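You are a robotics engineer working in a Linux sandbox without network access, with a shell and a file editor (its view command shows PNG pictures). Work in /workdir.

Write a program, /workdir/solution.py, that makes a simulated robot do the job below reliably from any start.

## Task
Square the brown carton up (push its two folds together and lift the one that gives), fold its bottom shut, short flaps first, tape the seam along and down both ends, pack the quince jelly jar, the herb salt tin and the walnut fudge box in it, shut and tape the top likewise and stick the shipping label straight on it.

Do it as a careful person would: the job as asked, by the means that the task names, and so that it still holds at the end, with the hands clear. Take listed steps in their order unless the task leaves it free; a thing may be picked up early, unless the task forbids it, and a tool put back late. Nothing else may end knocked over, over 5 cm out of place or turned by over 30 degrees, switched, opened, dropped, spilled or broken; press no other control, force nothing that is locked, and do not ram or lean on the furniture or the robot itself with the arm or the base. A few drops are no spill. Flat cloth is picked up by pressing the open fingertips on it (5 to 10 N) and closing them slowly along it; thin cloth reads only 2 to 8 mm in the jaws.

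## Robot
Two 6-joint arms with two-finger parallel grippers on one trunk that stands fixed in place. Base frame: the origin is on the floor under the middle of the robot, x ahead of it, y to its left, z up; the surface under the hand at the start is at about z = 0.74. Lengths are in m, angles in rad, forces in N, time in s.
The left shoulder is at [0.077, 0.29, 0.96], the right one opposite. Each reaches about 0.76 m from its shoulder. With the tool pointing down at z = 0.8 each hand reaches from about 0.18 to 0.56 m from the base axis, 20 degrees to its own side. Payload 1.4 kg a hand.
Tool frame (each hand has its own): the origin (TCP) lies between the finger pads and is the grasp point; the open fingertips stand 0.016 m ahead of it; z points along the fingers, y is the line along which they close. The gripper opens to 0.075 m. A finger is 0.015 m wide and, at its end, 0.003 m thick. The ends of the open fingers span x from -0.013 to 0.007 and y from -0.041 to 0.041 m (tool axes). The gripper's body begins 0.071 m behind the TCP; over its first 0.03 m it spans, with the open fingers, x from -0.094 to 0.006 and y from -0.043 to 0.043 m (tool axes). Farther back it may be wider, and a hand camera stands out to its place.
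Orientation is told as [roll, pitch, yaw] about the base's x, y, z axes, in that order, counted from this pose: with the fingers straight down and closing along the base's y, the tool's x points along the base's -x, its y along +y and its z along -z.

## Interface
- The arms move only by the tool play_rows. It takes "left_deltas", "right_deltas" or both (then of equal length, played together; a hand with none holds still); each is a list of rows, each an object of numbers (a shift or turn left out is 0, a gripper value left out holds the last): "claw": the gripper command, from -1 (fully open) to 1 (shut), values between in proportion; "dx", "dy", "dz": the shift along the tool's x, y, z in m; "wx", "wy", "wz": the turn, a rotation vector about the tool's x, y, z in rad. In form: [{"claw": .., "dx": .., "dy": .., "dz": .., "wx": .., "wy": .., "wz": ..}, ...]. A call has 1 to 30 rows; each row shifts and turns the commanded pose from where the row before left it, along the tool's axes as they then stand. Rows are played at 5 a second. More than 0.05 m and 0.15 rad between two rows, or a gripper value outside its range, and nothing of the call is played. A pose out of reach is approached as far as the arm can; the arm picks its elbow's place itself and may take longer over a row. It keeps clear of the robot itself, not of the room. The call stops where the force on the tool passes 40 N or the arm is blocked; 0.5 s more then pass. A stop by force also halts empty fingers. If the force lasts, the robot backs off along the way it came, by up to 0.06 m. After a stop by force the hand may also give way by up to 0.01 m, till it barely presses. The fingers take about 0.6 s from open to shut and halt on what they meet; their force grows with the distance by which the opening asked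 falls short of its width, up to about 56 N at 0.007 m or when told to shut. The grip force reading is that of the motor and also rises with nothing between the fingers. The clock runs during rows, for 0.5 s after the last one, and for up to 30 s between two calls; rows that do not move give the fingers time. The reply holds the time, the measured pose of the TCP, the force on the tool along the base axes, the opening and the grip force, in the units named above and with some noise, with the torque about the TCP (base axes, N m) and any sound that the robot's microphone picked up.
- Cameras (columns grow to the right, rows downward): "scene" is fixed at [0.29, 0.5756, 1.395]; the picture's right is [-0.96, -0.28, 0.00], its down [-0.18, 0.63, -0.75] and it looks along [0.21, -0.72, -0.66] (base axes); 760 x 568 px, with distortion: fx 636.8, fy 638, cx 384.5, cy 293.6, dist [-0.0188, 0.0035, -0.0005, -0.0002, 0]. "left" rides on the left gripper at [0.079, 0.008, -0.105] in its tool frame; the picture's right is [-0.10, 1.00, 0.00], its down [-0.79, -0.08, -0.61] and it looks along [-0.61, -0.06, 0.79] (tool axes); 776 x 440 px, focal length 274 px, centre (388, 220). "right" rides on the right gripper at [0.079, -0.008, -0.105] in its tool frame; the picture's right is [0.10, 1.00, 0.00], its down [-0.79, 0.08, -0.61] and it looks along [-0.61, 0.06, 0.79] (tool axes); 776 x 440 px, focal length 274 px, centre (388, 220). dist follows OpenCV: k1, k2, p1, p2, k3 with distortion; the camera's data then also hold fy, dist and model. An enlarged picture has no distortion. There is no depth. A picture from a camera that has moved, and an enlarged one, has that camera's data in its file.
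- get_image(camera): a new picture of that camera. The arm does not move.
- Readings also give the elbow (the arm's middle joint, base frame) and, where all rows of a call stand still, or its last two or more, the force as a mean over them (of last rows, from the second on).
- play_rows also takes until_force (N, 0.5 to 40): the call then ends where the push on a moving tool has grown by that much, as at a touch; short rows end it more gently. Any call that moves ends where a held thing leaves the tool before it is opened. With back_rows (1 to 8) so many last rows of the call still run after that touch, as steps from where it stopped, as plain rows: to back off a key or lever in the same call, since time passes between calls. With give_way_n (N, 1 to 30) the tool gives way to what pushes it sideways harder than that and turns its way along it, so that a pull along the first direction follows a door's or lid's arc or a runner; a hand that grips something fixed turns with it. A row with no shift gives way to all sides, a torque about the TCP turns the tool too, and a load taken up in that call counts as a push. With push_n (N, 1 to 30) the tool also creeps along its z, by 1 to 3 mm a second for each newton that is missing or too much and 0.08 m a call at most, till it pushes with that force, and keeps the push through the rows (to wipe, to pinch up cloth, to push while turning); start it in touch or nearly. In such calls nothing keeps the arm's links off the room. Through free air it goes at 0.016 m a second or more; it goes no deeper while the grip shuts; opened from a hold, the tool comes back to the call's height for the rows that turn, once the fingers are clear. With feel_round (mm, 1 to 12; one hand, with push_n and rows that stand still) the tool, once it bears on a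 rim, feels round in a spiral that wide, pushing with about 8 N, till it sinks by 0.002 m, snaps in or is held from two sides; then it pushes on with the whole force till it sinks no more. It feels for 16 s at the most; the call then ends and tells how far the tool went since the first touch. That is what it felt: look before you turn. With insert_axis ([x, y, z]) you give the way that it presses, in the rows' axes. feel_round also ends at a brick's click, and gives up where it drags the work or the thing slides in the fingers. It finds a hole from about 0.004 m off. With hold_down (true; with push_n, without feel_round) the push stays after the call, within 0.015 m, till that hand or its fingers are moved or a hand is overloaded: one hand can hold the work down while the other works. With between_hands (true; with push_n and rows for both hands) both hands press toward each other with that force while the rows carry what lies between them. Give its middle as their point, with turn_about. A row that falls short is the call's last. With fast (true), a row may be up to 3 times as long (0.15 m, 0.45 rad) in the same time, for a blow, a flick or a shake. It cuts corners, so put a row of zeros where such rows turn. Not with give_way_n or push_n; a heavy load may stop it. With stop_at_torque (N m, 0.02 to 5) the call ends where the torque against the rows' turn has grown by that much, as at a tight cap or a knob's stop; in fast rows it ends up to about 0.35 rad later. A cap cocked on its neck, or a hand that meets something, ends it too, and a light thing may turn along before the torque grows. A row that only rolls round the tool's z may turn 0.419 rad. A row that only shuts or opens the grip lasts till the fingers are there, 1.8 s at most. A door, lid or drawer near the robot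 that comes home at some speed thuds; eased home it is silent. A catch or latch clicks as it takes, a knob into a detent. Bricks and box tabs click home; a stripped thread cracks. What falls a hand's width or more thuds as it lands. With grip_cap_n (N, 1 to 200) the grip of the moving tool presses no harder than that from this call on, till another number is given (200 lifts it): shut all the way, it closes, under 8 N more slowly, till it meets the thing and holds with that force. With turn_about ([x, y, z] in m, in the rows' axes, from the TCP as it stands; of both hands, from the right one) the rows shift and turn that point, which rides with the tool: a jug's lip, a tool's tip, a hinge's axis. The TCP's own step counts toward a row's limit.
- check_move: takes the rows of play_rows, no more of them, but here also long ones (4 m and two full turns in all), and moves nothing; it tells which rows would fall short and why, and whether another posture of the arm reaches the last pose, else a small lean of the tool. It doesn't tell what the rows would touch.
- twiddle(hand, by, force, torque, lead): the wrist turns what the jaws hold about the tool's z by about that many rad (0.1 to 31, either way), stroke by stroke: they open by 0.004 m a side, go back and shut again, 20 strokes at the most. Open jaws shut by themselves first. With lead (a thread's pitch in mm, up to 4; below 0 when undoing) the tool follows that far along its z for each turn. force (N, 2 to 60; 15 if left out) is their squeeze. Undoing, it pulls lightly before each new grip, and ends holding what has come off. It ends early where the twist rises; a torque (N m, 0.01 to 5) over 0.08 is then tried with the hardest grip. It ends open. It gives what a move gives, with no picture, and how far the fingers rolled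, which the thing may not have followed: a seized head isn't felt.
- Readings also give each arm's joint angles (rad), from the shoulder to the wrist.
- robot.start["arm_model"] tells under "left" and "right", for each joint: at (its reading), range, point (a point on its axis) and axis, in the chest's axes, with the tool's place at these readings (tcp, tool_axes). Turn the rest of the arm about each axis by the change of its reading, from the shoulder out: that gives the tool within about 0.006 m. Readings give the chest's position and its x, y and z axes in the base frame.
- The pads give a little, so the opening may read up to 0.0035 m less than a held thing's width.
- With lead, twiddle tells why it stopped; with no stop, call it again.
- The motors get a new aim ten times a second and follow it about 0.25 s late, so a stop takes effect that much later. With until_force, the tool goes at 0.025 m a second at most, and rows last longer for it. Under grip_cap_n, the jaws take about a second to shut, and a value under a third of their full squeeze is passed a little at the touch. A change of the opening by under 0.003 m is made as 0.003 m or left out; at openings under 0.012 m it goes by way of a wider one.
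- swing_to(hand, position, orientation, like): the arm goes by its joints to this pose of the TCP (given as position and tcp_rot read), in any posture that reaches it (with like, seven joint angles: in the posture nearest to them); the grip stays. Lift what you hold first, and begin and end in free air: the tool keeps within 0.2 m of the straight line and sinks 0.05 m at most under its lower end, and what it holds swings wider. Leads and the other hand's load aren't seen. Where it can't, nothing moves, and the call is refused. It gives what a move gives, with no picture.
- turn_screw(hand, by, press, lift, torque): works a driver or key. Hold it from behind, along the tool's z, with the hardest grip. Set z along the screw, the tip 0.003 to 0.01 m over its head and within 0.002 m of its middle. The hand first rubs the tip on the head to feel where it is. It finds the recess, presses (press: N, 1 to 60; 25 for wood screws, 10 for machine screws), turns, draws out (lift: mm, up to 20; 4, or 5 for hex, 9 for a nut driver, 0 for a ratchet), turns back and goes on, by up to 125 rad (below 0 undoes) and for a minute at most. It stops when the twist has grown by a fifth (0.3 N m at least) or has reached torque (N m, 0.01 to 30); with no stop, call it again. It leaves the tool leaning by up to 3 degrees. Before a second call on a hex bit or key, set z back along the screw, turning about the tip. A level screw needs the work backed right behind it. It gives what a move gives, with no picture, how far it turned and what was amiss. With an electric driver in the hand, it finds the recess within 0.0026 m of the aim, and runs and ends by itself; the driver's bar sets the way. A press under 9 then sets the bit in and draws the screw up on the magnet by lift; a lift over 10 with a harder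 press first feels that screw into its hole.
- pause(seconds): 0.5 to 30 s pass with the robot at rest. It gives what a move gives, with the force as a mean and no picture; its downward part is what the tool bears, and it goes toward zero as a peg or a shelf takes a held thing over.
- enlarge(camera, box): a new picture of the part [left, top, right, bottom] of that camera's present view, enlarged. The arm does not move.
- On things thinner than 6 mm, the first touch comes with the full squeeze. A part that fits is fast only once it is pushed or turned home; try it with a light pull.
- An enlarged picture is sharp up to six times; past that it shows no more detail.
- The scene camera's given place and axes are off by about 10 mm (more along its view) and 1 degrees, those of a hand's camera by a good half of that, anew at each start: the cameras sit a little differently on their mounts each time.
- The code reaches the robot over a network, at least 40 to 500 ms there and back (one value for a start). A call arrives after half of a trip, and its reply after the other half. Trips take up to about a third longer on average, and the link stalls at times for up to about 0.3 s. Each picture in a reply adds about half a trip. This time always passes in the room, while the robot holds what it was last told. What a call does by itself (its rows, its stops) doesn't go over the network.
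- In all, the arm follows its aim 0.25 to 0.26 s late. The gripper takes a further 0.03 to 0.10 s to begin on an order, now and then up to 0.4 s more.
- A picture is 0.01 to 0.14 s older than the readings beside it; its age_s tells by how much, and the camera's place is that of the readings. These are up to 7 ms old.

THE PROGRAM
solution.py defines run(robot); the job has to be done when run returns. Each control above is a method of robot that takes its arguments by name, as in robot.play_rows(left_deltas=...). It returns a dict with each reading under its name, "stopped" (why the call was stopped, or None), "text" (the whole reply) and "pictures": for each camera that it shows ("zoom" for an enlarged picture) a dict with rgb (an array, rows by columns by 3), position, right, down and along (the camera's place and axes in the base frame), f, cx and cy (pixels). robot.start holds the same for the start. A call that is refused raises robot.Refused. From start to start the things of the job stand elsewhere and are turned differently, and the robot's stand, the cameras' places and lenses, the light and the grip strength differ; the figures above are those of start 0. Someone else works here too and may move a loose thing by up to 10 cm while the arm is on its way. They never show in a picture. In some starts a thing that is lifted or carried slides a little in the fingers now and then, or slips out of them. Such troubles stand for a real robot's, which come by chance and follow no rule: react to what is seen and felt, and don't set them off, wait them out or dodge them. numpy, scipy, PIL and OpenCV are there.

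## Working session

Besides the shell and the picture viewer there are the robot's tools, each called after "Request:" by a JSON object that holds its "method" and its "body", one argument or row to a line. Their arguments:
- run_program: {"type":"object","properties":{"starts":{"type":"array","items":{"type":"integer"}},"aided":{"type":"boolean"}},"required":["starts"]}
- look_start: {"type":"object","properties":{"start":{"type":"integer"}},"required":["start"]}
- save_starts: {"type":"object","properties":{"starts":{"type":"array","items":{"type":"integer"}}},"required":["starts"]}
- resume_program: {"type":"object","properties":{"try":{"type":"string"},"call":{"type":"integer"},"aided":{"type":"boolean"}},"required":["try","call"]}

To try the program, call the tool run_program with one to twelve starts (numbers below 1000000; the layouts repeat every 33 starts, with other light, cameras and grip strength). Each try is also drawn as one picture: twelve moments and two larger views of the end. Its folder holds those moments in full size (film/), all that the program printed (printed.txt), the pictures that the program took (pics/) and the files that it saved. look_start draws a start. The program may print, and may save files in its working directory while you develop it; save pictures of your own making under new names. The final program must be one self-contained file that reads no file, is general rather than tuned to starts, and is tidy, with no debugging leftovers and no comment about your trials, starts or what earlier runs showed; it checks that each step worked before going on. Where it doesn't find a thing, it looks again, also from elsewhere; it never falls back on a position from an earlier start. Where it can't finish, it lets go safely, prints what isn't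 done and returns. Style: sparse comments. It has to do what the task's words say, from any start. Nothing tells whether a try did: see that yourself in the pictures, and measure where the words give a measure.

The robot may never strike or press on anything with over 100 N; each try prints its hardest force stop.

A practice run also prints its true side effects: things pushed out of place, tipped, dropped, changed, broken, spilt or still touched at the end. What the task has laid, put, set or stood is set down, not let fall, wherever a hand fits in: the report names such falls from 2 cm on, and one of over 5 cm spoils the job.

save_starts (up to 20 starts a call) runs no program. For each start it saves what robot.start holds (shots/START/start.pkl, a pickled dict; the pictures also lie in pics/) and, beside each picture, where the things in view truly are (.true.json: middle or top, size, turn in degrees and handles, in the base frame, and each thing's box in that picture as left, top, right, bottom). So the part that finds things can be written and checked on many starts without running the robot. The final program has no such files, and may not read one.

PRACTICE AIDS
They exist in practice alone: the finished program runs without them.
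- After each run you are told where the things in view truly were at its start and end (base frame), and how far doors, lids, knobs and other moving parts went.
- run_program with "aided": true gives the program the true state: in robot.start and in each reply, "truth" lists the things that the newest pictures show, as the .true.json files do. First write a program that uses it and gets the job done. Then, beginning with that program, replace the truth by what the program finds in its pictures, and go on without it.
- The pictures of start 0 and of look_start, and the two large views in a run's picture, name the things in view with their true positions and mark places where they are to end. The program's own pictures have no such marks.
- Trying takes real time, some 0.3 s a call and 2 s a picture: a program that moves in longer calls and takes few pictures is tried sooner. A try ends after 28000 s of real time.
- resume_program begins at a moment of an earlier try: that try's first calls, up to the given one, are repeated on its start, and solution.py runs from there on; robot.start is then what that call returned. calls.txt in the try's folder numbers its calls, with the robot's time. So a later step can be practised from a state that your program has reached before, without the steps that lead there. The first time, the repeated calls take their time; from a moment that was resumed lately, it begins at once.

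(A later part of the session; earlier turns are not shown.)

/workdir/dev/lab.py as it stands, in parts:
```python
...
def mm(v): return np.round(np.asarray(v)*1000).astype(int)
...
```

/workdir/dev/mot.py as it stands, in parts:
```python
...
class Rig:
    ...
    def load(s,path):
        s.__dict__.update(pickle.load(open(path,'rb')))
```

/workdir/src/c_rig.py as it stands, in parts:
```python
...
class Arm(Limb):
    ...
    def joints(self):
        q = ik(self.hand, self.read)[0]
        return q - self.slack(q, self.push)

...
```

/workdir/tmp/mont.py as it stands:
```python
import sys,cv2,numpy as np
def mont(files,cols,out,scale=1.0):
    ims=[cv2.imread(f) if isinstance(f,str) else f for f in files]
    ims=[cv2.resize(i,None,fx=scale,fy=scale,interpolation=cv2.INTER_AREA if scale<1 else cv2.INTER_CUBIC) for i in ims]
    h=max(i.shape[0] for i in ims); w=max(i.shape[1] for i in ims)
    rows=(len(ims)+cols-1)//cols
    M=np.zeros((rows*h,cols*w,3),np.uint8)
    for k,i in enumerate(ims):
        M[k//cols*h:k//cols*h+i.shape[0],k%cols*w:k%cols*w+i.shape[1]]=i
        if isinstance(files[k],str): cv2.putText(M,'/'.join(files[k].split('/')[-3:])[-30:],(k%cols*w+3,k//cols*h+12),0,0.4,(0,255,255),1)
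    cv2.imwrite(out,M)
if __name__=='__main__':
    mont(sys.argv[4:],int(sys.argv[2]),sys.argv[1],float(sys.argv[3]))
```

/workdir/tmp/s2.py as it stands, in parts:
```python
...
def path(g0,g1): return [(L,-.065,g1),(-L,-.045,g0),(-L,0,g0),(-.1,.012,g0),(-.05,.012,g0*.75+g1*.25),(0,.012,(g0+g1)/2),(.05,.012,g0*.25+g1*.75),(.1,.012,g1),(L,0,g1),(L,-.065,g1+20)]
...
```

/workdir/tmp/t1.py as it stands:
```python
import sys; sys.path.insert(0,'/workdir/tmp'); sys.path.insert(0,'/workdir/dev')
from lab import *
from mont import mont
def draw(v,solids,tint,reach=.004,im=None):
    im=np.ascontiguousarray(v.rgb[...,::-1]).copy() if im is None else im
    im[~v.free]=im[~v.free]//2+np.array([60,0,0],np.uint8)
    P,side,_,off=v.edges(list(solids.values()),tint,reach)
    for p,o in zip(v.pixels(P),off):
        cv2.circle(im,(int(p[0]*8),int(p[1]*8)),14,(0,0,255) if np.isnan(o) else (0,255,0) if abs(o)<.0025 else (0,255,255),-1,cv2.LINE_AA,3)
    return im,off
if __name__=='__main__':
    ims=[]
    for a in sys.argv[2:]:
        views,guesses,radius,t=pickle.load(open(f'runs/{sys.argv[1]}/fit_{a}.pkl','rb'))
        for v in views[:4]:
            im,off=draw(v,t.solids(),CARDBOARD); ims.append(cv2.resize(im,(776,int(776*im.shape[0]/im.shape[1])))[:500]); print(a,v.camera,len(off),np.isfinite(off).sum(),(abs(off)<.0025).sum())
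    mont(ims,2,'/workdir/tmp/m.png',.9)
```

View /workdir/tmp/m.png

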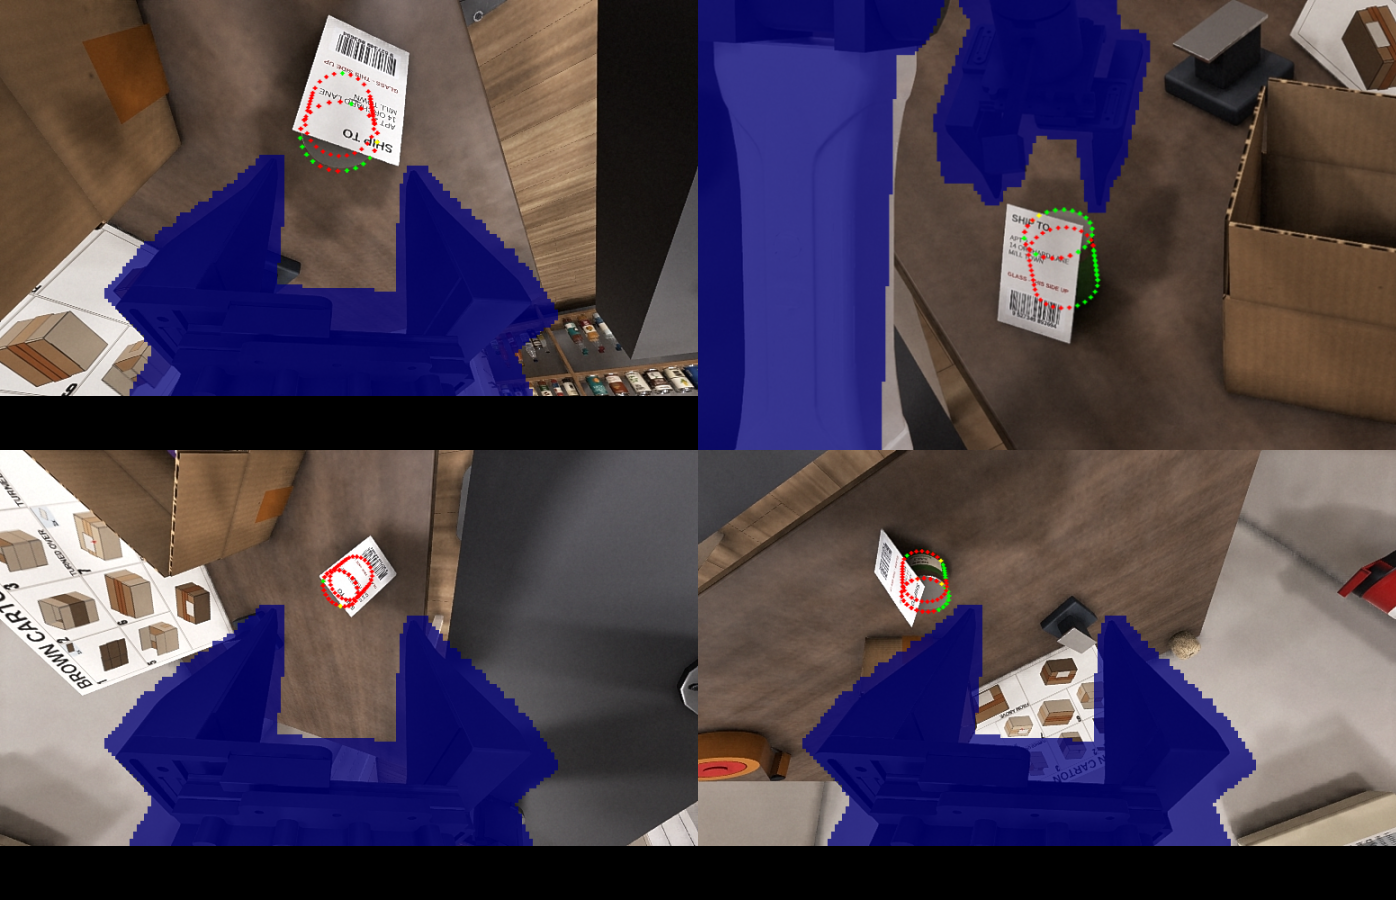

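```bash
cd /workdir; python - <<'E'
import sys; sys.path.insert(0,'/workdir/tmp'); sys.path.insert(0,'/workdir/dev')
from t1 import *
ims=[]
for a in ('see_450','see_461','fit_470','see_482','see_502'):
    fs=glob.glob(f'runs/083_start34/{a}.pkl') or sorted(glob.glob('runs/083_start34/fit_4[67]*.pkl'))[-1:]
    views=pickle.load(open(fs[0],'rb'))[0]
    for v in views[:2]: ims.append(cv2.putText(cv2.resize(v.rgb[...,::-1],(600,340)),fs[0][-11:]+v.camera,(5,20),0,.6,(0,255,255),2))
mont(ims,3,'/workdir/tmp/m.png',.9)
f=open('runs/083_start34/joints.pkl','rb')
while 1:
    try: d=pickle.load(f)
    except EOFError: break
    if 445<d['n']<502 and d['hand']=='left': print(d['n'],d['who'],d['rows'],mm(fk('left',d['at'])[:3,3]),d['at'].round(2))
E
```

```text
449 sweep.play 13 [491 276 860] [ 0.06  0.63  1.45  0.82  1.51 -0.2 ]
451 move.play 6 [489 277 795] [ 0.05  0.73  1.57  0.62  1.51 -0.2 ]
452 settle.play 2 [491 278 795] [ 0.05  0.73  1.57  0.61  1.51 -0.21]
453 settle.play 2 [492 279 798] [ 0.05  0.72  1.57  0.61  1.52 -0.21]
454 grip.play 1 [492 279 799] [ 0.05  0.72  1.57  0.61  1.52 -0.2 ]
455 move.play 4 [492 279 827] [ 0.05  0.68  1.52  0.71  1.52 -0.2 ]
456 sweep.play 17 [296 -21 831] [ 0.93  0.54  1.73  0.63  1.55 -0.02]
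457 move.play 5 [295 -21 806] [ 0.93  0.58  1.77  0.53  1.55 -0.02]
458 move.play 4 [295 -22 805] [ 0.93  0.59  1.77  0.53  1.55 -0.01]
459 grip.play 4 [296 -21 806] [ 0.93  0.58  1.77  0.53  1.55 -0.02]
460 move.play 5 [298 -21 866] [ 0.93  0.49  1.65  0.74  1.55 -0.02]
462 sweep.play 13 [ 216  263 1124] [ 0.34 -0.75  1.81  1.32  1.6  -0.27]
481 sweep.play 11 [369 225 849] [ 0.23  0.25  2.07  0.59  1.56 -0.03]
483 move.play 6 [371 227 784] [ 0.23  0.41  2.16  0.34  1.56 -0.04]
484 settle.play 2 [372 227 784] [ 0.23  0.41  2.17  0.33  1.55 -0.04]
485 settle.play 2 [371 228 785] [ 0.22  0.4   2.17  0.33  1.55 -0.04]
486 grip.play 1 [371 230 785] [ 0.22  0.4   2.17  0.33  1.56 -0.03]
487 move.play 4 [369 230 812] [ 0.22  0.33  2.14  0.45  1.56 -0.03]
488 sweep.play 9 [295 -18 815] [ 0.93  0.57  1.76  0.58  1.54 -0.01]
489 move.play 5 [294 -16 796] [ 0.93  0.6   1.79  0.52  1.55 -0.01]
490 move.play 4 [294 -18 786] [ 0.93  0.63  1.79  0.49  1.55 -0.01]
491 grip.play 4 [294 -19 784] [ 0.93  0.63  1.79  0.48  1.55 -0.01]
492 move.play 5 [297 -20 849] [ 0.93  0.51  1.69  0.69  1.55 -0.01]
495 sweep.play 19 [173 -11 975] [ 1.67  0.32  1.79  1.16  2.35 -1.01]
496 sweep.play 2 [173 -12 975] [ 1.67  0.32  1.8   1.16  2.36 -1.01]
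497 sweep.play 1 [173 -12 975] [ 1.67  0.32  1.8   1.16  2.36 -1.01]
499 sweep.play 19 [296 -18 849] [ 0.92  0.51  1.7   0.69  1.55 -0.02]
500 sweep.play 7 [203  69 983] [ 1.17 -0.06  1.88  1.09  1.82 -0.04]
```

View /workdir/tmp/m.png

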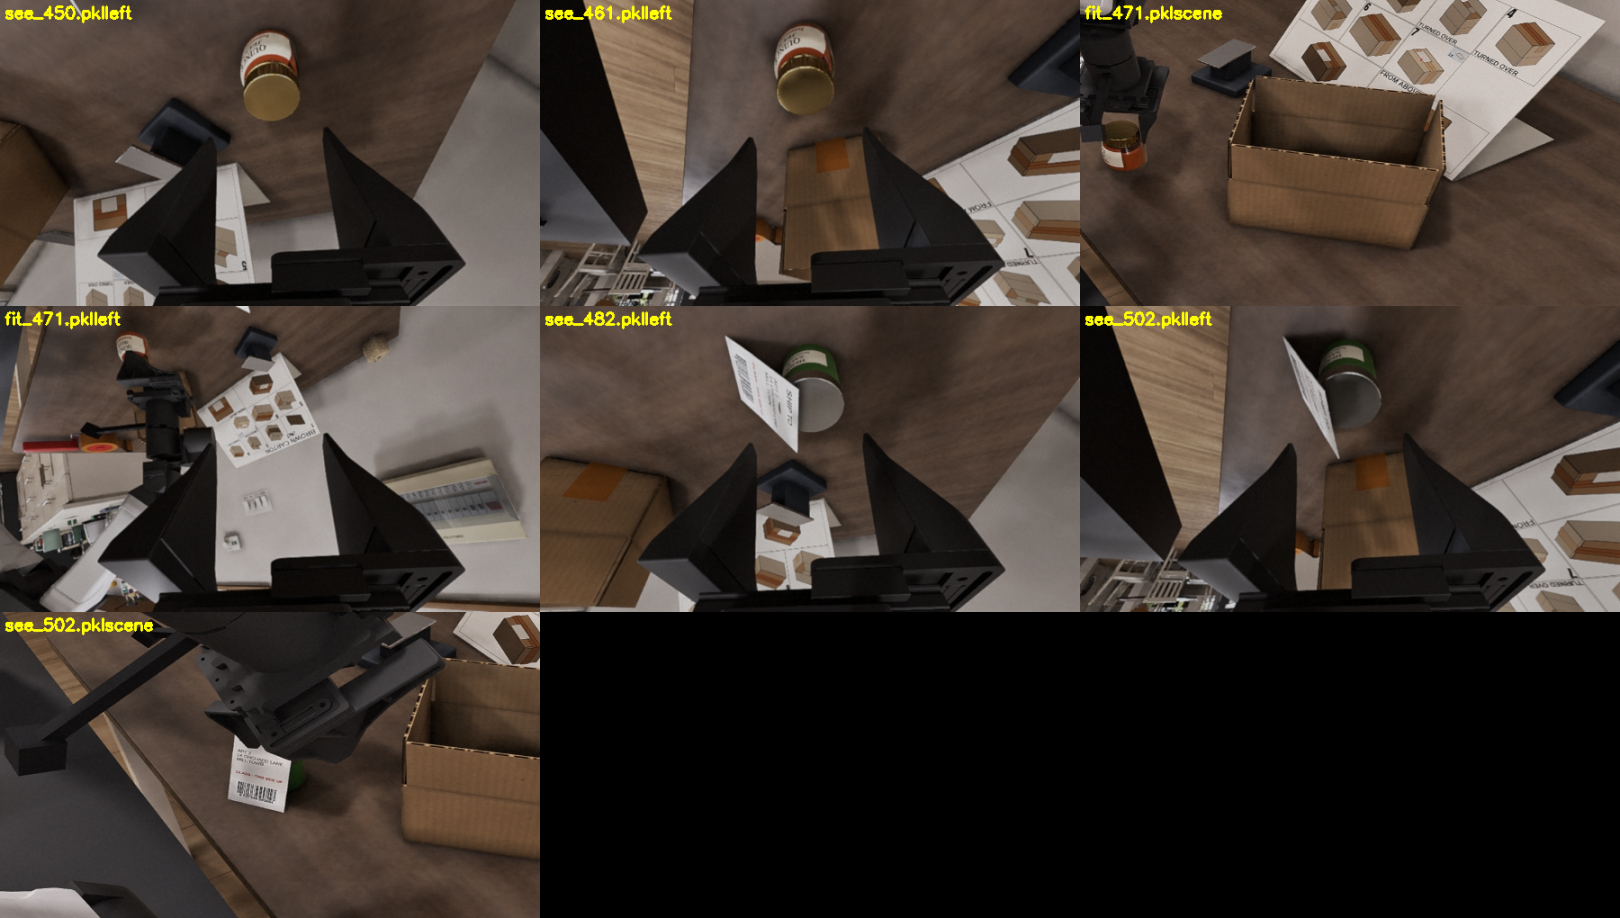

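```bash
cd /workdir; ls; wc -l src/*.py
```

```text
dev
pics
runs
shots
solution.py
src
start0
tmp
   162 src/a_geom.py
   292 src/b_arm.py
   302 src/c_rig.py
   100 src/d_things.py
   175 src/e_camera.py
   151 src/f_survey.py
   143 src/g_seeing.py
   369 src/h_carton.py
   141 src/i_shut.py
   137 src/j_pack.py
   164 src/k_tape.py
   103 src/l_label.py
   250 src/m_job.py
  2489 total
```

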